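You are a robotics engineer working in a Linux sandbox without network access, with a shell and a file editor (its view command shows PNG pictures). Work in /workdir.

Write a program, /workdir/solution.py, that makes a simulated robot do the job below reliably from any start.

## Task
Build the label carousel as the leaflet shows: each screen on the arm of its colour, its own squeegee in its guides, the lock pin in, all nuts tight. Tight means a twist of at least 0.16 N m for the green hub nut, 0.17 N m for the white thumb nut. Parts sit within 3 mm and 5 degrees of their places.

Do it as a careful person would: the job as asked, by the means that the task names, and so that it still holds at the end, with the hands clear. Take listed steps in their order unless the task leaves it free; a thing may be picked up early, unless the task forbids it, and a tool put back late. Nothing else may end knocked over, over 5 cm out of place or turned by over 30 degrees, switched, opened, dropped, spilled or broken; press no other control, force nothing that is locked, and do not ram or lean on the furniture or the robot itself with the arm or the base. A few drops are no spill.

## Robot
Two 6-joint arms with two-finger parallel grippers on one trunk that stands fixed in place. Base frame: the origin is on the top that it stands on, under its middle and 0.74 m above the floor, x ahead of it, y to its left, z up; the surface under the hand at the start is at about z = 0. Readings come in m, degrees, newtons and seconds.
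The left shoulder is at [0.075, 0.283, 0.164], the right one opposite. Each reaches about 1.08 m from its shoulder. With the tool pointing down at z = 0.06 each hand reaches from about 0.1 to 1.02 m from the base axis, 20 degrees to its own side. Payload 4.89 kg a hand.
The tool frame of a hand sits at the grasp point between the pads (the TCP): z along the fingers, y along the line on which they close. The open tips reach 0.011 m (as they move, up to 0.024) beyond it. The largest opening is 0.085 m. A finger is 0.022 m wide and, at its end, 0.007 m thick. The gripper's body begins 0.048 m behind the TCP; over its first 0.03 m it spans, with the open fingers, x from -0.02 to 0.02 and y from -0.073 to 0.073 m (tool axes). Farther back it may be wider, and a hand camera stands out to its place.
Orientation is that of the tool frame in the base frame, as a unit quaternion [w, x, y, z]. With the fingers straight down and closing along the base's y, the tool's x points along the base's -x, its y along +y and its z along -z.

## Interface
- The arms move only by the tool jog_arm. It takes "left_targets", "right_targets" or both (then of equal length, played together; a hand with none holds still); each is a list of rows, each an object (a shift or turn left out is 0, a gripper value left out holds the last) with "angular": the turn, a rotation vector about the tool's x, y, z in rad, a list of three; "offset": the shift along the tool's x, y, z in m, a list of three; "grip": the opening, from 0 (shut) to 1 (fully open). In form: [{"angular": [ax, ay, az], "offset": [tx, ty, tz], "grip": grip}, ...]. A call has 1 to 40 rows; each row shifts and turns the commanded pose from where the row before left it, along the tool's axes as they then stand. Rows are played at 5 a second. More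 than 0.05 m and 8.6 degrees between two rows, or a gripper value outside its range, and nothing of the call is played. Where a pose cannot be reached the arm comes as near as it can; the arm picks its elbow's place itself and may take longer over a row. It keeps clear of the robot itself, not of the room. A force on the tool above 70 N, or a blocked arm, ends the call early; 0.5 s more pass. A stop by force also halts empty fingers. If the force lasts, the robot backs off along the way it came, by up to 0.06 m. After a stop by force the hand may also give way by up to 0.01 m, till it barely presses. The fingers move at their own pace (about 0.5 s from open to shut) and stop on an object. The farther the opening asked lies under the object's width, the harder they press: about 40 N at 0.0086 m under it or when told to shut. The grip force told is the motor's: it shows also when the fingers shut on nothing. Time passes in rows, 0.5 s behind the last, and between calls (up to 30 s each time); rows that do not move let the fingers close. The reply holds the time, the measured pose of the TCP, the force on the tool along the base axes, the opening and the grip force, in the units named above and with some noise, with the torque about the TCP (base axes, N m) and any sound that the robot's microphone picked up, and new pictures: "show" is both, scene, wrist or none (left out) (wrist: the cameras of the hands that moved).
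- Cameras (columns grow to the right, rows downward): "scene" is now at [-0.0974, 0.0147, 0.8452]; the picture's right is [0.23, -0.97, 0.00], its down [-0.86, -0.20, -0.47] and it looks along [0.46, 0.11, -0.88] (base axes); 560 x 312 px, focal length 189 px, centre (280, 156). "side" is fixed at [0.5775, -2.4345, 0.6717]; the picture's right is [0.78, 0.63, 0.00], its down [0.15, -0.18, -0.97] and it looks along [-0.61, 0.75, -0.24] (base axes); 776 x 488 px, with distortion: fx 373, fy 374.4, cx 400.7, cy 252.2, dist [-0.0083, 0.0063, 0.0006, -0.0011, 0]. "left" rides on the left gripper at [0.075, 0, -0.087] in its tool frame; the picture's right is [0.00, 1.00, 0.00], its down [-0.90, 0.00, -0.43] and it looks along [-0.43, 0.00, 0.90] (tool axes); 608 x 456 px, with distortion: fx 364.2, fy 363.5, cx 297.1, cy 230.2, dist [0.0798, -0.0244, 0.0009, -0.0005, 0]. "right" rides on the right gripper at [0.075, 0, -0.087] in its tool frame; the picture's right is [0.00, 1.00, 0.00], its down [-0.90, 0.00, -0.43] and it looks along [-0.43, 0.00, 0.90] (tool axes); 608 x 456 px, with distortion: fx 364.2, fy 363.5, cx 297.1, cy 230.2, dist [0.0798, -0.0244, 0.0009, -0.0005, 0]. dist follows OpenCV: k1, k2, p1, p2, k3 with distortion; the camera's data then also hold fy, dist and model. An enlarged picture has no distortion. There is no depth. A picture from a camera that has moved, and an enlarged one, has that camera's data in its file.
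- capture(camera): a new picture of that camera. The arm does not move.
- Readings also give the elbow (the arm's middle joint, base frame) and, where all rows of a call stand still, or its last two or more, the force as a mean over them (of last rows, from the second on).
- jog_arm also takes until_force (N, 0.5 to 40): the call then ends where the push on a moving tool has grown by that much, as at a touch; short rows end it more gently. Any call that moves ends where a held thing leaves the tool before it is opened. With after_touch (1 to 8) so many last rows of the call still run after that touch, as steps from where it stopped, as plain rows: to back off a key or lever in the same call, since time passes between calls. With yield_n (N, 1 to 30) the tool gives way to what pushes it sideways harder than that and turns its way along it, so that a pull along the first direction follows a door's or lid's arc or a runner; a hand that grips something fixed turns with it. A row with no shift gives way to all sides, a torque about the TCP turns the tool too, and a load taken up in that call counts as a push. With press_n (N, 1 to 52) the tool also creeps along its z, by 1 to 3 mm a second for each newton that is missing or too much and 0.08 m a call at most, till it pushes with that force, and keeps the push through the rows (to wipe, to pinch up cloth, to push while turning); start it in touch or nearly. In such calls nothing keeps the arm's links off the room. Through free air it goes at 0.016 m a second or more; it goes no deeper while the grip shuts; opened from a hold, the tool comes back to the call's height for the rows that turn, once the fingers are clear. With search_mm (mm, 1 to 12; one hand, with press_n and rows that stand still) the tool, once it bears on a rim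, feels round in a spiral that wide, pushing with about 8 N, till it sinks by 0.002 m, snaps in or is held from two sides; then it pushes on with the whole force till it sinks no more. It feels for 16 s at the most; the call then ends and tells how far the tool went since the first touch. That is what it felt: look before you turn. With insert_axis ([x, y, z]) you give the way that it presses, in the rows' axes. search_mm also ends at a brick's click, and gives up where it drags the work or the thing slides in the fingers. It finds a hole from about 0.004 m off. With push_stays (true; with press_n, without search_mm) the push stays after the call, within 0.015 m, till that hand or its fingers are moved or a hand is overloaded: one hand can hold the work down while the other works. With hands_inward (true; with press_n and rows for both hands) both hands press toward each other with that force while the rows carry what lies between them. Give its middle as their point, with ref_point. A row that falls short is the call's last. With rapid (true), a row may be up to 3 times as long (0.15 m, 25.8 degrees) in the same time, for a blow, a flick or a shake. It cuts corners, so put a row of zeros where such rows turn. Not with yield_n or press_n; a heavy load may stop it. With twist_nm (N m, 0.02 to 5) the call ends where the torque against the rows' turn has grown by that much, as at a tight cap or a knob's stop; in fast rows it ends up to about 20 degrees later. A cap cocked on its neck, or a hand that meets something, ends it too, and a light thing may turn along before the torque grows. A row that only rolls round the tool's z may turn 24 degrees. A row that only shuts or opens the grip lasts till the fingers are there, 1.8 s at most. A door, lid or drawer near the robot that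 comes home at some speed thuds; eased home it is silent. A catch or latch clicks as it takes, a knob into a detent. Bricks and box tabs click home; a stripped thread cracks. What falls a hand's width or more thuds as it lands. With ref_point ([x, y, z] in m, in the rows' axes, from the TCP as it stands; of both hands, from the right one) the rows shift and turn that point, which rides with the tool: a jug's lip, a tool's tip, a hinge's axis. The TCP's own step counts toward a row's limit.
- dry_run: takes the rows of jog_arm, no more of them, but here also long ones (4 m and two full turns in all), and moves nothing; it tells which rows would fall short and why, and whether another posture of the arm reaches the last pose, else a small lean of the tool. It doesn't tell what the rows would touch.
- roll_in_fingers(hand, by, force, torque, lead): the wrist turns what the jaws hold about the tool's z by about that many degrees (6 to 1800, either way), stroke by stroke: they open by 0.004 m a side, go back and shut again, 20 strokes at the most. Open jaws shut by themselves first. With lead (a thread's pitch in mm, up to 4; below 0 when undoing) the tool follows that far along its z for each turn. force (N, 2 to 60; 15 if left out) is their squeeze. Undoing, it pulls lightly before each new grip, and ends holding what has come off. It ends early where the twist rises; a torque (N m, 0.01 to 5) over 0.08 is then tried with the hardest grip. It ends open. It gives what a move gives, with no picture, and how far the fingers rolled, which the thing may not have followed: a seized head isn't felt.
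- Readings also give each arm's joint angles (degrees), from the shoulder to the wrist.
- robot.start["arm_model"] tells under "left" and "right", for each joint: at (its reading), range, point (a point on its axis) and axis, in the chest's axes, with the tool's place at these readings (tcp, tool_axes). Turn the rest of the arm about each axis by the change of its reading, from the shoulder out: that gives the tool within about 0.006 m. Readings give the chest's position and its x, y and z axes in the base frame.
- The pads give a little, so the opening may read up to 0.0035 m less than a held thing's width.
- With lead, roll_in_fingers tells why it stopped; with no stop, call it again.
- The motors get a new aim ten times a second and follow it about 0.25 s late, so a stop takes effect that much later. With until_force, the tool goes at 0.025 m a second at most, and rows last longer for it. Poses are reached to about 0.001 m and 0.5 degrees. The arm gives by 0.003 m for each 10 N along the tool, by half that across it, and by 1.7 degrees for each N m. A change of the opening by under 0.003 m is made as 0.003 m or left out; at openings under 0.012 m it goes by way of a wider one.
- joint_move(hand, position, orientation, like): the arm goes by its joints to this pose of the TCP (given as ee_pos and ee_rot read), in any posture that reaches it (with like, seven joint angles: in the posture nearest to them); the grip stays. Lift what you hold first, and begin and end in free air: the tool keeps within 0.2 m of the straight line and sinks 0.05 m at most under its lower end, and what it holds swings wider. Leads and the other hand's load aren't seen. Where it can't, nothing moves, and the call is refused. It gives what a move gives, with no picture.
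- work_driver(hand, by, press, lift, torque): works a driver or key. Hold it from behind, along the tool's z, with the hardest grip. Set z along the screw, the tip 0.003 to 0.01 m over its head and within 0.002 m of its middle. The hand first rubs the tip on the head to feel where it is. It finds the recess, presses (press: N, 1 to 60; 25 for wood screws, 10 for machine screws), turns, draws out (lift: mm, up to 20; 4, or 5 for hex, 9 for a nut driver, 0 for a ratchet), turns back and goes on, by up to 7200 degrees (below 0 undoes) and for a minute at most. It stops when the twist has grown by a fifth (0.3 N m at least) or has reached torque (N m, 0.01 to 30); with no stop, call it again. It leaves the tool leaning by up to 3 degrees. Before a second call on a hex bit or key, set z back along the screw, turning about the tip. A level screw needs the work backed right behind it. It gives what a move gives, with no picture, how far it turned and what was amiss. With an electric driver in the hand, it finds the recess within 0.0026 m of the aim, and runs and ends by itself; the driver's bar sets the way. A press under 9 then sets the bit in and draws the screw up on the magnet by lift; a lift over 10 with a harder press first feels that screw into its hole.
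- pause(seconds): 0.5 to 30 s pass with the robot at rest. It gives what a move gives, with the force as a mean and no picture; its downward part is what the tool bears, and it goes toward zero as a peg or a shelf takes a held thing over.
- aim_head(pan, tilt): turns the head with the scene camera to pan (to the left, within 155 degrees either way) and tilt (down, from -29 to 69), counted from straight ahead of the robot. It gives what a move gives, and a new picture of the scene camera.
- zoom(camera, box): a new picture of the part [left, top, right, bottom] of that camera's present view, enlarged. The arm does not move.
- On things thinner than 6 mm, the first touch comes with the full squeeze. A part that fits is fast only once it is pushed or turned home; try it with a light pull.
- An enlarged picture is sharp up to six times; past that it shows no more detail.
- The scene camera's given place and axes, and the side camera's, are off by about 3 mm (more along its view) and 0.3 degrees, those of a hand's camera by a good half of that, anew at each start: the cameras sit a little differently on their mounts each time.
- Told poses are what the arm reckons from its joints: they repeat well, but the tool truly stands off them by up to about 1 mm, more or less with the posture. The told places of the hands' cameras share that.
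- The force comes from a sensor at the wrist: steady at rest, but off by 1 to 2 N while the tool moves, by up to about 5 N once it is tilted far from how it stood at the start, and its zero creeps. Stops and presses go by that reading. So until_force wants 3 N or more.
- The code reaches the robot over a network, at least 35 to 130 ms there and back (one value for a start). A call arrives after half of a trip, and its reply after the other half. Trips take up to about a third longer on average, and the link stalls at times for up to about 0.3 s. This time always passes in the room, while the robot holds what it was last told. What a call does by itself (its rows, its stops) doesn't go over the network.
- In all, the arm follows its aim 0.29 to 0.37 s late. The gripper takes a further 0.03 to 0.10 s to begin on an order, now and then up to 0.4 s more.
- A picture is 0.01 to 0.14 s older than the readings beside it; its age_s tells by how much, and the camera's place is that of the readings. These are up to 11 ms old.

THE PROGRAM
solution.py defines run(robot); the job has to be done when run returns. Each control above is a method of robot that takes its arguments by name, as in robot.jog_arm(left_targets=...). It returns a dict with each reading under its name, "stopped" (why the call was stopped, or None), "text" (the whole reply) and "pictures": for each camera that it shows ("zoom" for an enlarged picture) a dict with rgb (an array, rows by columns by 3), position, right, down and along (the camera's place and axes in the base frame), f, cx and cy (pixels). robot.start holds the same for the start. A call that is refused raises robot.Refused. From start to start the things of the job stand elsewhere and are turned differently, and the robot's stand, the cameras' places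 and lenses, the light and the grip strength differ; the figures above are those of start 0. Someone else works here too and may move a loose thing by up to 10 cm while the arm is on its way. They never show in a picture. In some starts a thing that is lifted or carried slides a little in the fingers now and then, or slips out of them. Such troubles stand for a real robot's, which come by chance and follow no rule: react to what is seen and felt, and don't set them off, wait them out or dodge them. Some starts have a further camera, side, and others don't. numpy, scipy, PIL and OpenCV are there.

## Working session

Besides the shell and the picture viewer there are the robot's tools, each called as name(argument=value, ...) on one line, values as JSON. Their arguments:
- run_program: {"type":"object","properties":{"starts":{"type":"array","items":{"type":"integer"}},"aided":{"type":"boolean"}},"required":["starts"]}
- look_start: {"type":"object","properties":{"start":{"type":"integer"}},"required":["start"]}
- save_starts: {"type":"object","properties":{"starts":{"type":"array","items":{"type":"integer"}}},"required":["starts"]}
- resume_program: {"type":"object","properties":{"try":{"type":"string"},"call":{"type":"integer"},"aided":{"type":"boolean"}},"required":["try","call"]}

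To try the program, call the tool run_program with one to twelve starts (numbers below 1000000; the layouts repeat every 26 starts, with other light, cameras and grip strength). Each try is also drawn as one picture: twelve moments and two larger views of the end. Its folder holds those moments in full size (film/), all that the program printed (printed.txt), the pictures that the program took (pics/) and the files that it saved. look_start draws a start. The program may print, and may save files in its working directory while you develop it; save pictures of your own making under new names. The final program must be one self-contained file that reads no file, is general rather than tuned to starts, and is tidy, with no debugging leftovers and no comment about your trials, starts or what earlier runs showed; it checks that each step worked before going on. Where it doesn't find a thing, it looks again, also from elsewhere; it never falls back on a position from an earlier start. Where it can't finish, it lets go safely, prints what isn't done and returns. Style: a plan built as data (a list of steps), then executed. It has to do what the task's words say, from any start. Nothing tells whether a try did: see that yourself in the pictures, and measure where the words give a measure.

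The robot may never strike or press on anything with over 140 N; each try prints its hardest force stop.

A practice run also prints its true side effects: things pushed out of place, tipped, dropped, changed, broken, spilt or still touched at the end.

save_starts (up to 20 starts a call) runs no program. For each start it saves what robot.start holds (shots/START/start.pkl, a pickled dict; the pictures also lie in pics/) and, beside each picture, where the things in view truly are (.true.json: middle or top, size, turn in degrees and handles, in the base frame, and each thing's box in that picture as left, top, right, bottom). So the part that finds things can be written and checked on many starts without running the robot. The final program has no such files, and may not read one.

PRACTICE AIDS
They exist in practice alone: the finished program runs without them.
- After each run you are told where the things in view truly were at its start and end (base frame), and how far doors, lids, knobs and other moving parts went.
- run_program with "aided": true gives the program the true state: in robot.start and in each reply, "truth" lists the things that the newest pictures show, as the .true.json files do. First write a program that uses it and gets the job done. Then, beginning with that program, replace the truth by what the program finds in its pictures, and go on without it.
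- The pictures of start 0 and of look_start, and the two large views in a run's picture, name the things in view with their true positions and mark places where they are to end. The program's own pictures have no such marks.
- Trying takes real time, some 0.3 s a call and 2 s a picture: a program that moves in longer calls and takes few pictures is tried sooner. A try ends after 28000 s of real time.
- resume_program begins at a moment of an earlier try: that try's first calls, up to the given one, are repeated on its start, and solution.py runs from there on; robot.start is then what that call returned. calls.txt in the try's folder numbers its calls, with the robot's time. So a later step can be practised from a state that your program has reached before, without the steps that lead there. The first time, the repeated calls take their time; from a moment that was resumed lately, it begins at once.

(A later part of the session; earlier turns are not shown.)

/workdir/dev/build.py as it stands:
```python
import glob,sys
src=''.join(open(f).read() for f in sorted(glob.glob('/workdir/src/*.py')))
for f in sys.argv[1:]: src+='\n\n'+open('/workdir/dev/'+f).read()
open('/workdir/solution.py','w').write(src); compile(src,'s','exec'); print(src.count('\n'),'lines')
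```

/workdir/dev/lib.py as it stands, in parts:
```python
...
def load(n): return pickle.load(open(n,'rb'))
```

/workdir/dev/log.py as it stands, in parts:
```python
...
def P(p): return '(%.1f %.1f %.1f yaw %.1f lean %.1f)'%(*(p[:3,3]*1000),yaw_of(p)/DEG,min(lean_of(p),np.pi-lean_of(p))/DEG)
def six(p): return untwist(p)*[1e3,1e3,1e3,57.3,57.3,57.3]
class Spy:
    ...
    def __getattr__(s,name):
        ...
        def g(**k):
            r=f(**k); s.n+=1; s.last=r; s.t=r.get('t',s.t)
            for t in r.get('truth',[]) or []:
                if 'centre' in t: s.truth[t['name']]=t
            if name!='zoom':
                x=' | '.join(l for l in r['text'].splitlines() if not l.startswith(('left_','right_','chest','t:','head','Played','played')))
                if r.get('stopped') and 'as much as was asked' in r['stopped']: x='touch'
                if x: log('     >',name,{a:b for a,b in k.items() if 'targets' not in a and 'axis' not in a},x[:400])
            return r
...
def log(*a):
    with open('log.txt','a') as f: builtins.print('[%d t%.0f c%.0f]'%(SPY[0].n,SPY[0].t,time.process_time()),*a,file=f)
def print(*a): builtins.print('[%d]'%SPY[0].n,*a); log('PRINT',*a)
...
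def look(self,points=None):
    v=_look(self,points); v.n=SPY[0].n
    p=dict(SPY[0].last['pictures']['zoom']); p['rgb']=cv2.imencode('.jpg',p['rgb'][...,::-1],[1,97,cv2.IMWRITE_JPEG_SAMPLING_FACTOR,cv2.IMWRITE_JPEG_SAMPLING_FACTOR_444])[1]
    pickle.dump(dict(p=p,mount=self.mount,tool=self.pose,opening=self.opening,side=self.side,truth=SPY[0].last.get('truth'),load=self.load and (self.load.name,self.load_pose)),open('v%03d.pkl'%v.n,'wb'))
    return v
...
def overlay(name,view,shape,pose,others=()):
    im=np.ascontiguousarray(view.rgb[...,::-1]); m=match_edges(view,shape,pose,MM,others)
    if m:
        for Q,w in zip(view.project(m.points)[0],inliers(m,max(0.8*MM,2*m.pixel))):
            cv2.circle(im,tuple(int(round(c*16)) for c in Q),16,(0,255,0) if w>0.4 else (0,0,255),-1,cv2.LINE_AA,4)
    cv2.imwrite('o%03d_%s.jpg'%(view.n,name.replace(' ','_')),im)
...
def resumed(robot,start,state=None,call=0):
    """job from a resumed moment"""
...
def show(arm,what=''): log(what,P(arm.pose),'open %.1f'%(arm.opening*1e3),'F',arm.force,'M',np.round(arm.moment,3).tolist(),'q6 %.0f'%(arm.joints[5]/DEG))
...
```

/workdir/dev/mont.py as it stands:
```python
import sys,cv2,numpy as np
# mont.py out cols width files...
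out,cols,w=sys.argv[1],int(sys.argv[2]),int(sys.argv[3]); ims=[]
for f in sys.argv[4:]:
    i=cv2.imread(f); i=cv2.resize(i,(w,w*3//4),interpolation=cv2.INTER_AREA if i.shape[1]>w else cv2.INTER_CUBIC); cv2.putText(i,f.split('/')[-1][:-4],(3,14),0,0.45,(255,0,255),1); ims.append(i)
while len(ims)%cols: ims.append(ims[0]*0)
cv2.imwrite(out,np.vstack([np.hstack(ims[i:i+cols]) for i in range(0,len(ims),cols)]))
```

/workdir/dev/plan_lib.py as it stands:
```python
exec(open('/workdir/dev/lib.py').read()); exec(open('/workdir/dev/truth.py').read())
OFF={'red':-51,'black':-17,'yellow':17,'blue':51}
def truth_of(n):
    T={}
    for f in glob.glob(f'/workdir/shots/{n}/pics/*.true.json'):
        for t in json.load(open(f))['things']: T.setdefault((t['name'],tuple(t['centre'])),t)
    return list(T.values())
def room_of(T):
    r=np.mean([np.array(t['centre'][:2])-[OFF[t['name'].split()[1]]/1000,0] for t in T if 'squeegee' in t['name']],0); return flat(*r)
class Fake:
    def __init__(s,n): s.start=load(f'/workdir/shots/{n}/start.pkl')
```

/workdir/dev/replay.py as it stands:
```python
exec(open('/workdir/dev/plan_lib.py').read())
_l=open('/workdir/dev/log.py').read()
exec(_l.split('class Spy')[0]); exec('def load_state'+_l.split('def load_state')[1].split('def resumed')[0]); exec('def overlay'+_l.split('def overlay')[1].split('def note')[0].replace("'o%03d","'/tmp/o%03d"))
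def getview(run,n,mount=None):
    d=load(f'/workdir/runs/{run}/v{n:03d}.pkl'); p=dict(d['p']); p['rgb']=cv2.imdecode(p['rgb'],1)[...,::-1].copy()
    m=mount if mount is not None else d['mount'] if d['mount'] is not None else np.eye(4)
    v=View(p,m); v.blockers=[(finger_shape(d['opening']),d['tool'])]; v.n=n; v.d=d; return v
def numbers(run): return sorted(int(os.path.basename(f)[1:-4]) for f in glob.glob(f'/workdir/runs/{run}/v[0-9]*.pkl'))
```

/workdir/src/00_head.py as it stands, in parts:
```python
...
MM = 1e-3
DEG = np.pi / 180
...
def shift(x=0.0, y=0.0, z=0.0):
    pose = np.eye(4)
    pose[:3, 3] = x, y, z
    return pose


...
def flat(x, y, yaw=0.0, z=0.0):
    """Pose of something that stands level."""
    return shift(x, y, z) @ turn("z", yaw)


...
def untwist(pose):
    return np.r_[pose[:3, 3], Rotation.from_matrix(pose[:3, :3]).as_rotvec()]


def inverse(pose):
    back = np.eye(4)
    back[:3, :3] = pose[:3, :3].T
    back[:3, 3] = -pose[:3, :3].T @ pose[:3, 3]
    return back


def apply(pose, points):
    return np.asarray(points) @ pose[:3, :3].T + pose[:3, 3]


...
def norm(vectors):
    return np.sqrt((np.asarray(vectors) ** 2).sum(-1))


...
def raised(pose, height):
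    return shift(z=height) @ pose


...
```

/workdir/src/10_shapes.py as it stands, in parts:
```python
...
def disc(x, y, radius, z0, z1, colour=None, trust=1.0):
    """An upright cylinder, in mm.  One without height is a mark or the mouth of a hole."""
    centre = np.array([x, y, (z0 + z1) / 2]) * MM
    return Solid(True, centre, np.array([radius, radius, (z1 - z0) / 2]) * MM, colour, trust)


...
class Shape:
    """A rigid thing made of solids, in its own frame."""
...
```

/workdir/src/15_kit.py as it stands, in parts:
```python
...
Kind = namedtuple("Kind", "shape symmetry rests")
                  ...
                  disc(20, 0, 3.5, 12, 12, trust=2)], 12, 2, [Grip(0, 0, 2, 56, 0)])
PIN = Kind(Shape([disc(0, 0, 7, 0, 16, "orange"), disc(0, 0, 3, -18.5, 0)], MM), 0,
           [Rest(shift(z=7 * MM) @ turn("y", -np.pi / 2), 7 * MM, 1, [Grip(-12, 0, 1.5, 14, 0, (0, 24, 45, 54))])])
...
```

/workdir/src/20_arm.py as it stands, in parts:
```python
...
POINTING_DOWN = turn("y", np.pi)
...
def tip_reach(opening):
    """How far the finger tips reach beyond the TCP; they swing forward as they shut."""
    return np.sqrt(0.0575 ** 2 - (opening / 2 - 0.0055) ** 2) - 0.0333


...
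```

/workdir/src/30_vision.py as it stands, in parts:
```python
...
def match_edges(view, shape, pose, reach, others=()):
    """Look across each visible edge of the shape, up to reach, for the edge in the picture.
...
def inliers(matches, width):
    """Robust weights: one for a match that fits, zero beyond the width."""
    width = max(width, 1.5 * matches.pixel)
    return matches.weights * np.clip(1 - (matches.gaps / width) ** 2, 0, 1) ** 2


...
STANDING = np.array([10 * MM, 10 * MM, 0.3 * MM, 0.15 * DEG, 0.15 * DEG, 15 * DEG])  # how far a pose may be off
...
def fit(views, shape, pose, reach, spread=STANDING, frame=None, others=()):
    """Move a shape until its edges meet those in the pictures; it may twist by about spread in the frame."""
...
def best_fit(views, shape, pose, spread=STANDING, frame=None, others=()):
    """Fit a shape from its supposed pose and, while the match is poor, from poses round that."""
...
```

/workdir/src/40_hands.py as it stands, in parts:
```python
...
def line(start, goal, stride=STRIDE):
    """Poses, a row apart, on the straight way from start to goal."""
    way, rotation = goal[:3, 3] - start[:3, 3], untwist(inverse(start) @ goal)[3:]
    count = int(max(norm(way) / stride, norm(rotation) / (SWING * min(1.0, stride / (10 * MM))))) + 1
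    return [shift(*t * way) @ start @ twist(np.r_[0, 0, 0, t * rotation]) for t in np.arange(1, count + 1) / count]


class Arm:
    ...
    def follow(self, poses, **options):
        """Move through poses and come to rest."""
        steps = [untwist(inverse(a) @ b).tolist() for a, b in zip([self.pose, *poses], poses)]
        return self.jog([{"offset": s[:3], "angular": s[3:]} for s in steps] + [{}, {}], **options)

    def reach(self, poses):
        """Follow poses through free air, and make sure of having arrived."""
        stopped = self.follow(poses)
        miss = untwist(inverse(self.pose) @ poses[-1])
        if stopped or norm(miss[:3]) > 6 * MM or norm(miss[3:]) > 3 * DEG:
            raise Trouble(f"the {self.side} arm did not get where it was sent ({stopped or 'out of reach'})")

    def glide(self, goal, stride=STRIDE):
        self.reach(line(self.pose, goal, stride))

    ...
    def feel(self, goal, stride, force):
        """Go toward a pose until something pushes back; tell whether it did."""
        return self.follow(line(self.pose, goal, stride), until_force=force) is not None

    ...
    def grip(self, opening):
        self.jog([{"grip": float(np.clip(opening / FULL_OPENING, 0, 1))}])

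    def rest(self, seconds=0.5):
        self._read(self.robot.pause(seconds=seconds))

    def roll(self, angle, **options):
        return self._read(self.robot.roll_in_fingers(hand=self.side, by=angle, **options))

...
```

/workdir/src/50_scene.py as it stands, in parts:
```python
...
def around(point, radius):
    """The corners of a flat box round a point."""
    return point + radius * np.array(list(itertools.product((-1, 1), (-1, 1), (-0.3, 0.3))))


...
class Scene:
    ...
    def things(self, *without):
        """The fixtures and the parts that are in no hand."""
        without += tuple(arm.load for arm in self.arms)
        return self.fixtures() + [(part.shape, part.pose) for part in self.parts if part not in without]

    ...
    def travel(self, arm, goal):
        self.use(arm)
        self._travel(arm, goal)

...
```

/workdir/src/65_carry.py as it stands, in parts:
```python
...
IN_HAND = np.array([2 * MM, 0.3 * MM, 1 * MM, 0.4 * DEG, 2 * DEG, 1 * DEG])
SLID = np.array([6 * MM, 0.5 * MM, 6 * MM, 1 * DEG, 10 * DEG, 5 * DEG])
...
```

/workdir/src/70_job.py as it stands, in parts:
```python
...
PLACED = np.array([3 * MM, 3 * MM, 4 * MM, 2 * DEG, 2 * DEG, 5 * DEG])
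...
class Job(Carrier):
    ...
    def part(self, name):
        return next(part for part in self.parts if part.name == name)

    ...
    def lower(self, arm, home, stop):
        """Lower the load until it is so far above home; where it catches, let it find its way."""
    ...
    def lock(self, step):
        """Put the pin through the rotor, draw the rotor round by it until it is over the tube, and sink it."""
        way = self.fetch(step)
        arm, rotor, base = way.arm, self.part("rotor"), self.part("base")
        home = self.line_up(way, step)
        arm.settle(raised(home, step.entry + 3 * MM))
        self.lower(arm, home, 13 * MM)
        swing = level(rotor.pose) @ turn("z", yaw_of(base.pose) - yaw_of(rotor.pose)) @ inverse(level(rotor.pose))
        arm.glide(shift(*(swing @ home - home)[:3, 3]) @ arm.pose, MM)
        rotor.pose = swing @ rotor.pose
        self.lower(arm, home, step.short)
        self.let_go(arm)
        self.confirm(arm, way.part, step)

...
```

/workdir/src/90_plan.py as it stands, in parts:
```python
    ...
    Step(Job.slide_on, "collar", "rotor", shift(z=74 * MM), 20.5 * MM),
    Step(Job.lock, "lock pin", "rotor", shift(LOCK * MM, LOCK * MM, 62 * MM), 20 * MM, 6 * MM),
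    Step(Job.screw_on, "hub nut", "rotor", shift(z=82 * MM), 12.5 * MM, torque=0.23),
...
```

```bash
cd /workdir; grep -v "check.*no$" runs/011_start0/log.txt | cut -c1-330 | tail -n +8 | grep -v "mount \[" | tail -90
```

```text
[147 t320 c72]      > jog_arm {} left joints allow a turn about the tool's z of: [180.0, -160.0]
[148 t321 c72]      > jog_arm {} left joints allow a turn about the tool's z of: [180.0, -160.0]
[149 t323 c72]      > jog_arm {} left joints allow a turn about the tool's z of: [180.0, -160.0]
[150 t329 c72]      > jog_arm {} left joints allow a turn about the tool's z of: [270.0, -70.0]
[151 t329 c73]   held score 0.80 n 47 change in tool [-2.43 -0.03  2.77  0.12  2.21 -0.7 ] opening 13.6
[151 t329 c73]   host rotor score 0.83 n 398 (400.8 259.6 54.3 yaw 179.6 lean 0.2) change [ 0.11  0.43 -0.06 -0.15  0.02 -0.02] 1 views
[152 t332 c73]      > jog_arm {} left joints allow a turn about the tool's z of: [280.0, -70.0]
[153 t333 c73]      > jog_arm {} left joints allow a turn about the tool's z of: [280.0, -70.0]
[154 t335 c73]      > jog_arm {'until_force': 5} touch
[154 t335 c73]   lower off [ 0.53 -0.69 19.34] F [1.4 2.1 1.4] M [-0.14  0.07  0.05] open 13.6
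[155 t336 c73]      > jog_arm {'press_n': 8, 'yield_n': 2} left joints allow a turn about the tool's z of: [280.0, -70.0]
[156 t337 c73]      > jog_arm {'until_force': 5} touch
[156 t337 c73]   lower off [ 0.63 -0.79 19.34] F [1.3 2.3 1.6] M [-0.15  0.06  0.02] open 13.6
[157 t339 c73]      > jog_arm {'press_n': 8, 'yield_n': 2} left joints allow a turn about the tool's z of: [280.0, -70.0]
[158 t340 c73]      > jog_arm {'until_force': 5} touch
[158 t340 c73]   lower off [ 0.33 -0.79 19.24] F [0.5 2.3 1. ] M [-0.17 -0.02 -0.04] open 13.6
[159 t341 c73]      > jog_arm {'press_n': 8, 'yield_n': 2} left joints allow a turn about the tool's z of: [280.0, -70.0]
[160 t342 c73]      > jog_arm {'until_force': 5} touch
[160 t342 c73]   lower off [ 0.43 -0.79 19.24] F [1.3 1.9 1.2] M [-0.11  0.08  0.08] open 13.6
[161 t360 c73]      > jog_arm {'press_n': 8, 'search_mm': 3} left joints allow a turn about the tool's z of: [280.0, -70.0] | the left tool went since the first touch: [0.0002, -0.0026, -0.0005]
[162 t361 c73]      > jog_arm {'until_force': 5} touch
[162 t361 c73]   lower off [ 0.93 -3.69 18.84] F [0.6 2.2 1.3] M [-0.09  0.   -0.02] open 13.6
[163 t364 c73]      > jog_arm {} left joints allow a turn about the tool's z of: [280.0, -70.0]
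[163 t364 c73] PRINT lock lock pin: the lock pin does not go down
[164 t370 c74]      > jog_arm {} left joints allow a turn about the tool's z of: [170.0, -180.0]
[165 t374 c74]      > jog_arm {'until_force': 5} left joints allow a turn about the tool's z of: [170.0, -180.0]
[166 t375 c74]      > jog_arm {} left joints allow a turn about the tool's z of: [170.0, -180.0]
[167 t377 c74]      > jog_arm {} left joints allow a turn about the tool's z of: [170.0, -180.0]
[168 t377 c75]   check lock pin (251.8 -60.1 7.0 yaw -60.6 lean 90.0) score 0.77 n 72 col 0.89 OK
[168 t377 c79] WAY lock pin left cost 1.72 pick (262.1 -78.8 26.4 yaw 118.9 lean 45.0) place (365.4 217.6 89.3 yaw -120.4 lean 45.0)
[169 t383 c79]      > jog_arm {} left joints allow a turn about the tool's z of: [170.0, -180.0]
[170 t386 c80]      > jog_arm {} left joints allow a turn about the tool's z of: [170.0, -180.0]
[171 t386 c81]   check lock pin (251.8 -60.1 7.0 yaw -61.0 lean 90.0) score 0.77 n 71 col 0.96 OK
[172 t388 c81]      > jog_arm {} left joints allow a turn about the tool's z of: [170.0, -170.0]
[173 t391 c81]      > jog_arm {'until_force': 6} left joints allow a turn about the tool's z of: [170.0, -180.0]
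[174 t392 c81]      > jog_arm {} left joints allow a turn about the tool's z of: [170.0, -180.0]
[175 t394 c81]      > jog_arm {} left joints allow a turn about the tool's z of: [170.0, -180.0]
[176 t396 c81]      > jog_arm {} left joints allow a turn about the tool's z of: [170.0, -180.0]
[177 t403 c81]      > jog_arm {} left joints allow a turn about the tool's z of: [270.0, -70.0]
[178 t403 c81]   held score 0.81 n 50 change in tool [ 0.17  0.4   0.26 -0.35  5.68 -0.28] opening 13.6
[178 t403 c82]   host rotor score 0.84 n 377 (400.7 259.9 54.3 yaw 178.9 lean 0.2) change [ 0.09 -0.29 -0.    0.01  0.01 -0.72] 1 views
[179 t404 c82]      > jog_arm {} left joints allow a turn about the tool's z of: [280.0, -70.0]
[180 t406 c82]      > jog_arm {'until_force': 5} touch
[180 t406 c82]   lower off [ 0.24 -0.14 19.21] F [1.1 2.4 1.5] M [-0.1  -0.01  0.  ] open 13.6
[181 t407 c82]      > jog_arm {'press_n': 8, 'yield_n': 2} left joints allow a turn about the tool's z of: [280.0, -70.0]
[182 t408 c82]      > jog_arm {'until_force': 5} touch
[182 t408 c82]   lower off [ 0.24 -0.54 19.01] F [1.7 2.5 1.6] M [-0.11  0.04  0.04] open 13.6
[183 t410 c82]      > jog_arm {'press_n': 8, 'yield_n': 2} left joints allow a turn about the tool's z of: [280.0, -70.0]
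[184 t411 c82]      > jog_arm {'until_force': 5} touch
[184 t411 c82]   lower off [-0.06 -0.34 19.11] F [1.6 1.  2.1] M [-0.15  0.03  0.01] open 13.6
[185 t412 c82]      > jog_arm {'press_n': 8, 'yield_n': 2} left joints allow a turn about the tool's z of: [280.0, -70.0]
[186 t414 c82]      > jog_arm {'until_force': 5} touch
[186 t414 c82]   lower off [-0.06 -0.54 19.01] F [1.2 2.  1.9] M [-0.16 -0.02 -0.02] open 13.6
[187 t419 c82]      > jog_arm {'press_n': 8, 'search_mm': 3} left joints allow a turn about the tool's z of: [280.0, -60.0] | the left tool went since the first touch: [-0.0008, -0.0009, -0.0122] | stopped in row 3 (left hand): it sank and bears again, or is held from two sides; the commanded pose is now the measured one
[188 t420 c82]      > jog_arm {'until_force': 5} touch
[188 t420 c82]   lower off [-0.76 -1.94  8.81] F [-0.1  1.6  4.2] M [-0.09  0.13  0.12] open 13.6
[189 t422 c82]      > jog_arm {} left joints allow a turn about the tool's z of: [280.0, -60.0]
[190 t423 c82]      > jog_arm {'until_force': 5} left joints allow a turn about the tool's z of: [280.0, -60.0]
[190 t423 c82]   lower off [-0.56 -1.64  6.91] F [-1.2  3.2  7.9] M [-0.01  0.09  0.1 ] open 13.6
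[191 t425 c82]      > jog_arm {} left joints allow a turn about the tool's z of: [280.0, -60.0]
[192 t427 c82]      > jog_arm {} left joints allow a turn about the tool's z of: [280.0, -60.0]
[193 t427 c82]   placed lock pin score 0.89 n 68 (374.5 234.2 68.9 yaw -121.2 lean 1.7) target (374.8 234.8 62.0 yaw 179.0 lean 0.0)
[193 t427 c82] STATE 7
[193 t427 c85] WAY hub nut right cost 0.20 pick (141.2 128.4 27.5 yaw -105.0 lean 0.0) place (400.7 259.9 109.5 yaw -121.0 lean 0.0)
[194 t437 c86]      > jog_arm {} left joints allow a turn about the tool's z of: [170.0, -170.0]
[195 t439 c86]      > jog_arm {} right joints allow a turn about the tool's z of: [190.0, -150.0]
[196 t445 c86]      > jog_arm {} right joints allow a turn about the tool's z of: [180.0, -160.0]
[197 t445 c86]   check hub nut (139.8 128.1 0.0 yaw 75.0 lean 0.0) score 0.93 n 160 col 0.54 OK
[198 t448 c86]      > jog_arm {} right joints allow a turn about the tool's z of: [180.0, -160.0]
[199 t450 c86]      > jog_arm {'until_force': 6} right joints allow a turn about the tool's z of: [180.0, -160.0]
[200 t451 c86]      > jog_arm {} right joints allow a turn about the tool's z of: [180.0, -160.0]
[201 t453 c86]      > jog_arm {} right joints allow a turn about the tool's z of: [180.0, -160.0]
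[202 t455 c86]      > jog_arm {} right joints allow a turn about the tool's z of: [180.0, -160.0]
[203 t459 c87]      > jog_arm {} right joints allow a turn about the tool's z of: [180.0, -170.0]
[205 t461 c87]      > jog_arm {} right joints allow a turn about the tool's z of: [180.0, -170.0]
[206 t461 c87]   held score 0.94 n 151 change in tool [ 0.21  0.12 -0.05  0.01  0.77 -0.01] opening 34.0
[206 t461 c87]   host rotor score 0.88 n 656 (399.6 259.8 53.8 yaw -179.4 lean 0.2) change [ 1.13  0.17 -0.54  0.27  0.    1.56] 2 views
[207 t463 c87]      > jog_arm {} right joints allow a turn about the tool's z of: [180.0, -160.0]
[207 t463 c87] STATE home
[207 t463 c87] PRINT Traceback (most recent call last):
  File "solution.py", line 1707, in steps
    if not job.attempt(step): print('FAILED',i,step.part); break
           ~~~~~~~~~~~^^^^^^
  File "solution.py", line 1583, in attempt
    step.skill(self, step)
    ~~~~~~~~~~^^^^^^^^^^^^
  File "solution.py", line 1576, in screw_on
    raise SystemError
SystemError
```

```bash
cd /workdir && python3 - <<'E'
s=open('dev/log.py').read()
s=s.replace("'Played','played')))","'Played','played','left joints allow','right joints allow')))")
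open('dev/log.py','w').write(s)
E
cat > dev/lg.sh <<'E'
#!/bin/bash
# lg.sh run [from] [to]: compact log
grep -v "check.*no$\|joints allow a turn about the tool's z of: \[[-0-9., ]*\]$\|touch$\|mount \[" /workdir/runs/$1*/log.txt | awk -v a=${2:-0} -v b=${3:-99999} '{n=substr($1,2)+0; if(n>=a&&n<=b) print}' | cut -c1-${W:-210}
E
chmod +x dev/lg.sh; dev/lg.sh 011 58 150; cd runs/011_start0; python3 /workdir/dev/mont.py /tmp/m.png 2 608 o151_held.jpg o151_host.jpg o178_held.jpg o193_placed.jpg
```

```text
[64 t147 c41]   held score 0.99 n 127 change in tool [ 0.18  0.66  0.   -0.08 -0.1  -0.07] opening 31.6
[64 t147 c41]   host base score 0.88 n 195 (400.7 260.1 -0.1 yaw 179.9 lean 0.1) change [ 0.33 -0.22  0.08  0.03 -0.03 -0.03] 1 views
[67 t156 c41]   lower off [ 0.42 -0.05  0.36] F [ 1.  -0.5  0.4] M [0.07 0.13 0.01] open 31.6
[70 t159 c42]   placed bearing ring score 0.96 n 131 (401.5 260.3 45.8 yaw 0.3 lean 0.2) target (400.7 260.1 46.0 yaw 179.9 lean 0.0)
[70 t159 c42] STATE 3
[70 t159 c44] WAY platen left cost 0.21 pick (381.9 152.5 23.5 yaw -171.6 lean 12.0) place (274.1 260.3 69.5 yaw 179.9 lean 12.0)
[74 t167 c45]   check platen (379.9 152.5 -0.0 yaw 8.4 lean 0.0) score 0.99 n 272 col 0.53 OK
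[84 t183 c45]   held score 0.99 n 241 change in tool [ 0.22 -0.33  0.03  0.05 -0.3   0.01] opening 56.1
[84 t183 c48]   host base score 0.78 n 153 (400.8 260.1 -0.1 yaw 179.9 lean 0.2) change [-0.12  0.07 -0.01  0.05  0.12 -0.06] 2 views
[87 t191 c48]   lower off [0.38 0.6  0.53] F [-0.2  0.1  0.4] M [-0.02 -0.03 -0.01] open 56.1
[90 t194 c48]   placed platen score 0.91 n 247 (272.7 260.9 46.4 yaw 0.0 lean 0.8) target (272.8 260.3 46.0 yaw 179.9 lean 0.0)
[90 t194 c48] STATE 4
[90 t194 c52] WAY rotor left cost 0.47 pick (400.6 495.7 35.1 yaw -112.5 lean 12.0) place (400.0 258.0 89.2 yaw -112.6 lean 12.0)
[93 t204 c53]   check rotor (400.3 498.4 0.1 yaw 179.9 lean 0.1) score 0.89 n 598 col 0.48 OK
[103 t220 c54]   held score 0.88 n 436 change in tool [ 0.09  1.2  -0.54 -0.11 -0.03 -0.08] opening 22.1
[103 t220 c55]   host base score 0.83 n 209 (400.6 259.8 -0.0 yaw 179.8 lean 0.2) change [ 0.25  0.24  0.09  0.07 -0.06 -0.1 ] 2 views
[106 t227 c55]   lower off [ 0.23  0.45 26.58] F [ 0.1  0.2 -3.4] M [-0.04  0.    0.01] open 22.1
[108 t231 c55]   lower off [0.13 0.15 0.48] F [ 0.2  0.2 -2.5] M [-0.05  0.02  0.03] open 22.1
[111 t234 c55]   placed rotor score 0.88 n 576 (400.8 259.8 54.2 yaw 179.7 lean 0.2) target (400.6 259.8 54.0 yaw 179.8 lean 0.0)
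[111 t234 c55] STATE 5
[111 t234 c59] WAY collar left cost 0.01 pick (622.3 -35.2 25.2 yaw 120.0 lean 0.0) place (400.8 259.8 99.2 yaw 179.7 lean 0.0)
[115 t246 c59]   check collar (621.7 -35.5 -0.0 yaw -60.0 lean 0.0) score 0.99 n 143 col 0.56 OK
[122 t262 c60]   held score 0.95 n 99 change in tool [-0.17  0.41 -0.05 -0.05  0.01  0.02] opening 24.8
[122 t262 c60]   host rotor score 0.91 n 255 (400.9 260.0 54.4 yaw 179.7 lean 0.1) change [-0.1  -0.22  0.15  0.06 -0.06 -0.  ] 1 views
[124 t267 c60]   lower off [ 0.34 -0.1   0.23] F [-0.2 -0.3  0.7] M [ 0.05 -0.06  0.02] open 24.5
[127 t270 c60]   placed collar score 0.97 n 133 (401.3 260.2 74.4 yaw -0.3 lean 0.2) target (400.9 260.0 74.0 yaw 179.7 lean 0.0)
[127 t270 c60] STATE 6
[127 t270 c69] WAY lock pin left cost 2.98 pick (561.8 255.5 28.1 yaw 115.6 lean 24.0) place (297.1 -23.2 28.1 yaw 150.0 lean 24.0)
[130 t284 c69]   check lock pin (557.7 261.3 7.0 yaw -64.4 lean 90.0) score 0.88 n 90 col 0.16 OK
[140 t304 c69]   check lock pin (292.0 -19.4 7.0 yaw -30.1 lean 90.0) score 0.85 n 86 col 0.17 OK
[140 t304 c70] WAY lock pin left cost 1.72 pick (310.4 -30.1 26.3 yaw 149.8 lean 45.0) place (365.5 218.0 89.3 yaw -120.3 lean 45.0)
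[143 t311 c72]   check lock pin (292.9 -19.7 7.0 yaw -30.1 lean 90.0) score 0.72 n 67 col 0.83 OK
```

View /tmp/m.png

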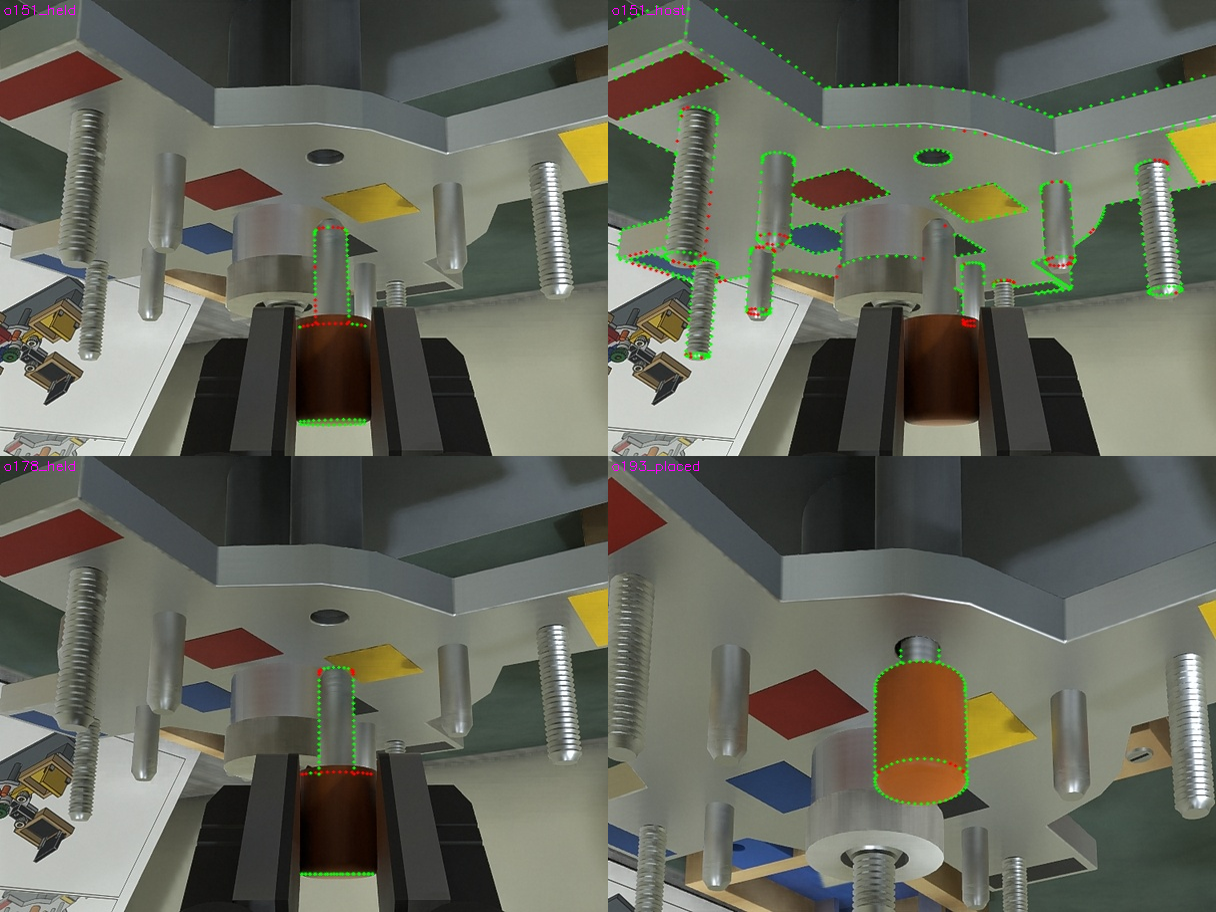

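```bash
cd /workdir && grep -ho '{"name": "orange lock pin"[^}]*}' shots/*/pics/000_scene.true.json | head -3; for n in "hub nut" "thumb nut" "bearing ring" "red squeegee"; do grep -ho '{"name": "[a-z ]*'"$n"'"[^}]*}' shots/*/pics/000_*.true.json | head -1; done; cd runs/011_start0; python3 /workdir/dev/mont.py /tmp/m.png 2 608 o130_lock_pin.jpg o140_lock_pin.jpg o143_lock_pin.jpg o171_lock_pin.jpg
```

```text
{"name": "orange lock pin", "centre": [0.556, 0.262, 0.007], "size": [0.014, 0.014, 0.036], "yaw": 24.0, "tilt": 90, "foot_top_z": [-0.001, 0.015]}
{"name": "orange lock pin", "centre": [0.494, 0.493, 0.007], "size": [0.014, 0.014, 0.036], "yaw": 53.0, "tilt": 90, "foot_top_z": [-0.001, 0.015]}
{"name": "orange lock pin", "centre": [0.517, 0.351, 0.007], "size": [0.014, 0.014, 0.036], "yaw": -43.0, "tilt": 90, "foot_top_z": [-0.001, 0.015]}
{"name": "green hub nut", "centre": [0.14, 0.128, 0.008], "size": [0.034, 0.034, 0.015], "yaw": 28.0, "tilt": 0, "foot_top_z": [0.0, 0.015]}
{"name": "white thumb nut", "centre": [0.54, -0.114, 0.008], "size": [0.024, 0.024, 0.015], "yaw": 53.0, "tilt": 0, "foot_top_z": [0.0, 0.015]}
{"name": "brass bearing ring", "centre": [0.253, -0.134, 0.004], "size": [0.032, 0.032, 0.008], "yaw": -143.0, "tilt": 0, "foot_top_z": [0.0, 0.008]}
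{"name": "small red squeegee", "centre": [0.449, -0.019, 0.033], "size": [0.063, 0.01, 0.054], "yaw": -90.0, "tilt": 0, "foot_top_z": [0.006, 0.06]}
```

View /tmp/m.png

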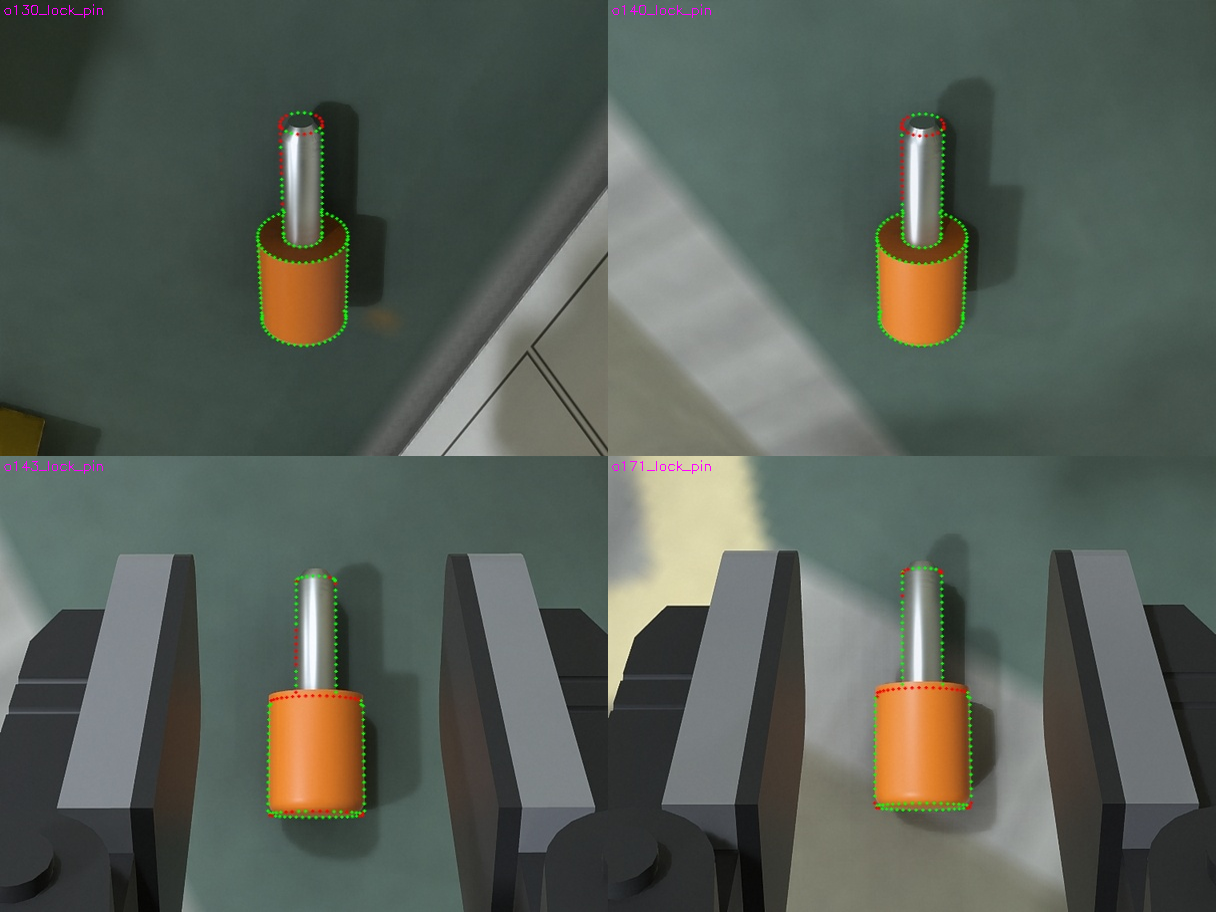

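```bash
cd /workdir && cat > /tmp/p.py <<'E'
exec(open('/workdir/dev/replay.py').read())
def pin(H,L,ch=2,rt=1.9,fil=1):
    return Shape([disc(0,0,7,0,H-fil,"orange",0.5),disc(0,0,7,0,0,trust=1.5),disc(0,0,7-fil,H-fil,H,trust=0.5),disc(0,0,3,-L+ch,0,trust=0.6),disc(0,0,rt,-L,-L+ch,trust=0.01),disc(0,0,rt,-L,-L,trust=1)],MM)
V={n:getview('011_start0',n) for n in (130,140,143,168,171,193,151,178)}
R=PIN.rests[0].pose
P0={130:flat(.5577,.2613,-64.4*DEG)@R,140:flat(.292,-.0194,-30.1*DEG)@R,143:flat(.292,-.0194,-30.1*DEG)@R,171:flat(.2518,-.0601,-61*DEG)@R,193:shift(.3745,.2342,.0685)}
for H,L in ((16,20),(17,19),(17.5,18.5),(18,18),(18.5,17.5)):
    sh=pin(H,L); o=[]
    for n,p in P0.items():
        f=fit([V[n]],sh,p,2*MM,STANDING if n!=193 else PLACED); m=match_edges(V[n],sh,f.pose,MM); w=inliers(m,.8*MM)*m.trust
        o.append('%d %.2f rms %.2f (%.1f %.1f %.1f)'%(n,f.score,np.sqrt((w*m.gaps**2).sum()/w.sum())*1e3,*f.pose[:3,3]*1e3))
        if H==17: overlay('pin',V[n],sh,f.pose)
    for n in (151,178):
        v=V[n]; p=v.d['tool']@v.d['load'][1]; c=v.d['tool']@shift(z=.015)
        for sp in (IN_HAND,SLID):
            f=fit([v],sh,p,2.5*MM,sp,c); o.append('\n     %d %.2f %s'%(n,f.score,six(inverse(c)@f.pose@inverse(p)@c)))
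            if H==17 and sp is IN_HAND: overlay('pin',v,sh,f.pose)
    print(H,L,' | '.join(o))
E
python3 /tmp/p.py && cd /tmp && python3 /workdir/dev/mont.py /tmp/m.png 3 500 o130_pin.jpg o143_pin.jpg o171_pin.jpg o193_pin.jpg o151_pin.jpg o178_pin.jpg
```

```text
16 20 130 0.44 rms 0.22 (557.9 261.1 7.0) | 140 0.49 rms 0.18 (292.2 -19.3 7.0) | 143 0.32 rms 0.22 (291.2 -20.7 7.0) | 171 0.43 rms 0.19 (251.1 -59.5 7.0) | 193 0.67 rms 0.17 (373.3 232.3 70.5) | 
     151 0.71 [ 1.37 -0.14  0.02  0.1  -2.91 -0.29] | 
     151 0.76 [ 2.   -0.12 -0.4   0.13 -4.47 -0.61] | 
     178 0.69 [ 2.14  0.33  0.05 -0.16 -2.36  0.21] | 
     178 0.75 [ 2.86  0.36 -0.64 -0.32 -3.48 -0.07]
17 19 130 0.41 rms 0.21 (557.8 261.1 7.0) | 140 0.48 rms 0.17 (292.2 -19.3 7.0) | 143 0.30 rms 0.28 (291.0 -20.5 7.0) | 171 0.40 rms 0.18 (251.2 -59.5 7.0) | 193 0.70 rms 0.14 (375.0 234.9 68.4) | 
     151 0.82 [ 0.8  -0.13  0.66  0.11  0.26 -0.35] | 
     151 0.84 [ 0.33 -0.08  1.32  0.11  0.61 -0.88] | 
     178 0.85 [ 1.54  0.33  0.81 -0.17  0.41  0.23] | 
     178 0.85 [ 1.14  0.38  1.35 -0.34  0.7  -0.04]
17.5 18.5 130 0.41 rms 0.21 (557.8 261.1 7.0) | 140 0.47 rms 0.18 (292.2 -19.3 7.0) | 143 0.28 rms 0.32 (290.7 -20.5 7.0) | 171 0.39 rms 0.17 (251.1 -59.5 7.0) | 193 0.68 rms 0.16 (375.8 236.2 67.3) | 
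     151 0.75 [ 0.91 -0.14  0.11  0.1   2.02 -0.28] | 
     151 0.78 [ 0.1  -0.11  1.03  0.13  3.77 -0.74] | 
     178 0.78 [ 1.59  0.3   0.4  -0.17  2.15  0.3 ] | 
     178 0.80 [ 0.78  0.31  1.34 -0.3   3.67  0.42]
18 18 130 0.40 rms 0.21 (557.8 261.2 7.0) | 140 0.44 rms 0.20 (292.3 -19.3 7.0) | 143 0.38 rms 0.30 (291.1 -20.6 6.9) | 171 0.37 rms 0.26 (251.3 -59.3 6.9) | 193 0.66 rms 0.19 (376.5 237.6 66.3) | 
     151 0.74 [ 0.95 -0.13  0.3   0.09  2.31 -0.21] | 
     151 0.85 [-0.66 -0.11  2.15  0.12  5.53 -0.61] | 
     178 0.77 [ 1.61  0.31  0.53 -0.17  3.04  0.29] | 
     178 0.68 [ 2.96  0.36 -0.57 -0.35 -5.71  0.62]
18.5 17.5 130 0.41 rms 0.20 (557.8 261.2 7.0) | 140 0.42 rms 0.21 (292.2 -19.2 7.0) | 143 0.46 rms 0.17 (291.3 -20.7 7.0) | 171 0.46 rms 0.17 (251.2 -59.4 7.0) | 193 0.66 rms 0.23 (377.6 239.2 65.2) | 
     151 0.63 [ 0.92 -0.11  0.88  0.06 -1.33 -0.08] | 
     151 0.77 [-2.82 -0.09  5.86  0.09  4.81 -0.13] | 
     178 0.63 [ 1.69  0.28  1.01 -0.14 -1.39  0.17] | 
     178 0.71 [ 0.1   0.38  3.61 -0.36 -2.39  0.38]
```

```bash
cd /workdir && sed -i 's/^for H,L in .*/for n in (130,140,143,171):\n    P0[n]=max((fit([V[n]],PIN.shape,P0[n]@inverse(R)@turn("z",k*np.pi\/2)@R,2*MM) for k in range(4)),key=lambda f:f.score).pose\nfor H,L in ((16,20),(16.5,19.5),(17,19),(17.5,18.5)):/' /tmp/p.py && python3 /tmp/p.py && cd /tmp && python3 /workdir/dev/mont.py /tmp/m.png 3 500 o130_pin.jpg o143_pin.jpg o171_pin.jpg o193_pin.jpg o151_pin.jpg o178_pin.jpg
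```

```text
16 20 130 0.75 rms 0.15 (557.8 261.1 7.0) | 140 0.77 rms 0.15 (292.2 -19.4 7.0) | 143 0.49 rms 0.20 (292.9 -19.7 7.0) | 171 0.52 rms 0.21 (251.8 -60.0 7.0) | 193 0.67 rms 0.17 (373.3 232.3 70.5) | 
     151 0.71 [ 1.37 -0.14  0.02  0.1  -2.91 -0.29] | 
     151 0.76 [ 2.   -0.12 -0.4   0.13 -4.47 -0.61] | 
     178 0.69 [ 2.14  0.33  0.05 -0.16 -2.36  0.21] | 
     178 0.75 [ 2.86  0.36 -0.64 -0.32 -3.48 -0.07]
16.5 19.5 130 0.89 rms 0.14 (557.9 261.1 6.9) | 140 0.89 rms 0.14 (292.2 -19.5 6.9) | 143 0.72 rms 0.21 (292.3 -19.4 7.0) | 171 0.73 rms 0.21 (251.5 -59.6 7.0) | 193 0.69 rms 0.13 (374.1 233.6 69.4) | 
     151 0.78 [ 1.1  -0.13  0.17  0.11 -1.07 -0.37] | 
     151 0.78 [ 1.24 -0.08  0.1   0.11 -1.52 -1.  ] | 
     178 0.78 [ 1.85  0.31  0.27 -0.17 -0.85  0.29] | 
     178 0.79 [ 2.06  0.37  0.13 -0.34 -1.4  -0.07]
17 19 130 0.95 rms 0.08 (557.8 261.2 6.9) | 140 0.93 rms 0.09 (292.1 -19.4 6.9) | 143 0.79 rms 0.16 (292.1 -19.3 7.0) | 171 0.84 rms 0.13 (251.4 -59.4 7.0) | 193 0.70 rms 0.14 (375.0 234.9 68.4) | 
     151 0.82 [ 0.8  -0.13  0.66  0.11  0.26 -0.35] | 
     151 0.84 [ 0.33 -0.08  1.32  0.11  0.61 -0.88] | 
     178 0.85 [ 1.54  0.33  0.81 -0.17  0.41  0.23] | 
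     178 0.85 [ 1.14  0.38  1.35 -0.34  0.7  -0.04]
17.5 18.5 130 0.88 rms 0.15 (557.7 261.3 7.0) | 140 0.86 rms 0.17 (292.0 -19.3 7.0) | 143 0.77 rms 0.18 (292.1 -19.2 7.0) | 171 0.77 rms 0.18 (251.4 -59.3 7.0) | 193 0.68 rms 0.16 (375.8 236.2 67.3) | 
     151 0.75 [ 0.91 -0.14  0.11  0.1   2.02 -0.28] | 
     151 0.78 [ 0.1  -0.11  1.03  0.13  3.77 -0.74] | 
     178 0.78 [ 1.59  0.3   0.4  -0.17  2.15  0.3 ] | 
     178 0.80 [ 0.78  0.31  1.34 -0.3   3.67  0.42]
```

```bash
cd /workdir && python3 - <<'E'
def sub(f,a,b,c=1):
    s=open(f).read(); assert a in s,(f,a); open(f,'w').write(s.replace(a,b,c))
sub('src/15_kit.py','''PIN = Kind(Shape([disc(0, 0, 7, 0, 16, "orange"), disc(0, 0, 3, -18.5, 0)], MM), 0,''',
'''PIN = Kind(Shape([disc(0, 0, 7, 0, 16, "orange", 0.5), disc(0, 0, 7, 0, 0, trust=1.5), disc(0, 0, 6, 16, 17, trust=0.5),
                  disc(0, 0, 3, -17, 0, trust=0.6), disc(0, 0, 1.9, -19, -17, trust=0), disc(0, 0, 1.9, -19, -19)], MM), 0,''')
sub('src/90_plan.py','62 * MM), 20 * MM, 6 * MM)','62 * MM), 19 * MM, 6 * MM)')
sub('src/70_job.py','self.lower(arm, home, 13 * MM)','self.lower(arm, home, 12 * MM)')
E
cat > dev/x.py <<'E'
def run(robot):
    robot,job=resumed(robot,0,'011_start0/state_7.pkl',193); arm=job.arms[1]
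    pin=job.part('lock pin'); top=apply(pin.pose,[0,0,0.017])
    arm.grip(0); show(arm,'shut')
    tool=flat(*top[:2],np.pi,0.079+tip_reach(0))@POINTING_DOWN
    job.travel(arm,raised(tool,0.015)); show(arm,'above')
    for F in (3,5,8,12,20,30):
        arm.feel(raised(tool,-0.002),1*MM,F); arm.rest(); show(arm,'F%d h=%.1f'%(F,(arm.pose[2,3]-tool[2,3])*1e3))
        if arm.pose[2,3]-tool[2,3]<0.001 and F>5: break
    arm.glide(raised(tool,0.07)); arm.grip(0.04)
    v=arm.look(pin.outline); f=best_fit([v],pin.shape,raised(pin.pose,0.062-pin.pose[2,3]),PLACED,others=job.things(pin)); log(P(f.pose),f.score); overlay('pin',v,pin.shape,f.pose,job.things(pin))
E
python3 dev/build.py log.py x.py
```

```text
1723 lines
```

resume_program(try="011_start0", call=193)

```text
start 0: the program crashed; ended at 460 s after 16 calls; force stops 0; side effects: none; picture: runs/012_start0/film.png
truly, at the start (base frame, m): carousel base middle [0.339, 0.26, 0.047], turned -90.0 degrees; white platen middle [0.379, 0.152, 0.006], turned -81.0 degrees; four-armed rotor middle [0.4, 0.498, 0.017], turned -90.0 degrees; white collar middle [0.621, -0.036, 0.004], turned 137.0 degrees; yellow screen middle [0.523, 0.124, 0.014], turned 3.0 degrees; small yellow squeegee middle [0.517, -0.019, 0.033], turned -90.0 degrees; red screen middle [0.27, 0.367, 0.014], turned 90.0 degrees; small red squeegee middle [0.449, -0.019, 0.033], turned -90.0 degrees; blue screen middle [0.528, 0.404, 0.014], turned 179.0 degrees; small blue squeegee middle [0.551, -0.019, 0.033], turned -90.0 degrees; black screen middle [0.275, 0.117, 0.014], turned 0.0 degrees; small black squeegee middle [0.483, -0.019, 0.033], turned -90.0 degrees; orange lock pin middle [0.556, 0.262, 0.007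], turned 24.0 degrees; green hub nut middle [0.14, 0.128, 0.008], turned 28.0 degrees; white thumb nut middle [0.54, -0.114, 0.008], turned 53.0 degrees; carousel leaflet middle [0.692, 0.26, 0.133], turned -90.0 degrees
truly, at the end (base frame, m): carousel base middle [0.339, 0.26, 0.047], turned -90.0 degrees; white platen middle [0.272, 0.26, 0.052], turned -90.0 degrees; four-armed rotor middle [0.4, 0.26, 0.071], turned -90.0 degrees; white collar middle [0.4, 0.26, 0.078], turned -160.0 degrees; yellow screen middle [0.523, 0.124, 0.014], turned 3.0 degrees; small yellow squeegee middle [0.517, -0.019, 0.033], turned -90.0 degrees; red screen middle [0.27, 0.367, 0.014], turned 90.0 degrees; small red squeegee middle [0.449, -0.019, 0.033], turned -90.0 degrees; blue screen middle [0.528, 0.404, 0.014], turned 179.0 degrees; small blue squeegee middle [0.551, -0.019, 0.033], turned -90.0 degrees; black screen middle [0.275, 0.117, 0.014], turned 0.0 degrees; small black squeegee middle [0.483, -0.019, 0.033], turned -90.0 degrees; orange lock pin middle [0.374, 0.234, 0.06], turned -129.0 degrees; green hub nut middle [0.14, 0.128, 0.008], turned 28.0 degrees; white thumb nut middle [0.54, -0.114, 0.008], turned 53.0 degrees; carousel leaflet middle [0.692, 0.26, 0.133], turned -90.0 degrees
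truly, parts that move: light switch rocker turns from -7 (shut) to 7 (open) degrees: 7 at the start, 7 to 7 on the way, 7 at the end
Traceback (most recent call last):
  File "solution.py", line 1722, in run
    arm.glide(raised(tool,0.07)); arm.grip(0.04)
    ~~~~~~~~~^^^^^^^^^^^^^^^^^^^
  File "solution.py", line 849, in glide
    self.reach(line(self.pose, goal, stride))
    ~~~~~~~~~~^^^^^^^^^^^^^^^^^^^^^^^^^^^^^^^
  File "solution.py", line 846, in reach
    raise Trouble(f"the {self.side} arm did not get where it was sent ({stopped or 'out of reach'})")
<run_path>.Trouble: the left arm did not get where it was sent (out of reach)
```

```bash
cd /workdir; dev/lg.sh 012
```

```text
[194 t428 c1] shut (362.9 216.1 155.9 yaw -121.1 lean 51.0) open 0.0 F [ 1.1  1.4 -0.7] M [-0.09, 0.08, 0.07] q6 107
[196 t438 c1] above (374.2 233.9 118.2 yaw -0.1 lean 0.0) open 0.0 F [-0.2 -0.3  0.2] M [0.05, -0.03, 0.0] q6 -171
[198 t442 c1] F3 h=6.8 (374.4 234.0 109.7 yaw -0.1 lean 0.0) open 0.0 F [ 0.1  0.2 -0.4] M [-0.04, 0.0, 0.03] q6 -171
[200 t445 c1] F5 h=6.6 (374.6 234.1 109.5 yaw -0.1 lean 0.0) open 0.0 F [ 0.1  0.1 -0.1] M [0.0, 0.0, 0.03] q6 -171
[202 t448 c1] F8 h=6.3 (375.0 234.1 109.2 yaw -0.1 lean 0.0) open 0.0 F [-0.2  0.  -0.5] M [-0.01, -0.03, 0.03] q6 -171
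[204 t451 c1] F12 h=5.4 (374.7 233.7 108.3 yaw -0.1 lean 0.0) open 0.0 F [-0.1 -0.3 -0.6] M [0.03, -0.02, 0.03] q6 -171
[206 t455 c1] F20 h=4.2 (375.0 234.0 107.1 yaw 0.5 lean 0.2) open 0.0 F [-0.8  0.  16.9] M [0.02, 0.03, 0.03] q6 -171
[207 t458 c1]      > jog_arm {'until_force': 30} heard: snap
[208 t459 c1] F30 h=-0.4 (374.5 233.8 102.5 yaw -0.0 lean 0.5) open 0.0 F [-1.3  1.5 19.9] M [0.07, -0.03, 0.03] q6 -170
```

```bash
cd /workdir && python3 - <<'E'
def sub(f,a,b,c=1):
    s=open(f).read(); assert a in s,(f,a); open(f,'w').write(s.replace(a,b,c))
sub('src/40_hands.py','''        stopped = self.follow(poses)
        miss = untwist(inverse(self.pose) @ poses[-1])
''','''        stopped = self.follow(poses)
        if not stopped and 3 * MM < norm(self.pose[:3, 3] - poses[-1][:3, 3]) < 20 * MM:  # it had been bearing a load
            stopped = self.follow(line(self.pose, poses[-1]))
        miss = untwist(inverse(self.pose) @ poses[-1])
''')
E
cat >> dev/log.py <<'E'
def holding(job,run):
    home,loads=pickle.load(open('/workdir/runs/%s/home.pkl'%run,'rb'))
    for a,(k,p,w) in zip(job.arms,loads):
        if k is not None: a.load,a.load_pose,a.width=job.parts[k],p,w; return a,home
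E
cat > dev/x.py <<'E'
def run(robot):
    robot,job=resumed(robot,0,'011_start0/state_home.pkl',207); arm,home=holding(job,'011_start0')
    def s(w): show(arm,w+' off %s'%((arm.pose[:3,3]-home[:3,3])*1e3))
    arm.rest(); s('start')
    arm.feel(raised(home,0.004),1*MM,4); s('touch')
    arm.rest(); s('rest')
    for i in range(4):
        r=arm.roll(180 if i<2 else 720,lead=1.25,torque=0.23); s('rolled'); log(r['text'].splitlines()[-3:])
        v=arm.look(around(apply(home@arm.load_pose,[0,0,0.01]),0.035)); cv2.imwrite('n%d.jpg'%i,v.rgb[...,::-1])
E
python3 dev/build.py log.py x.py
```

```text
1727 lines
```

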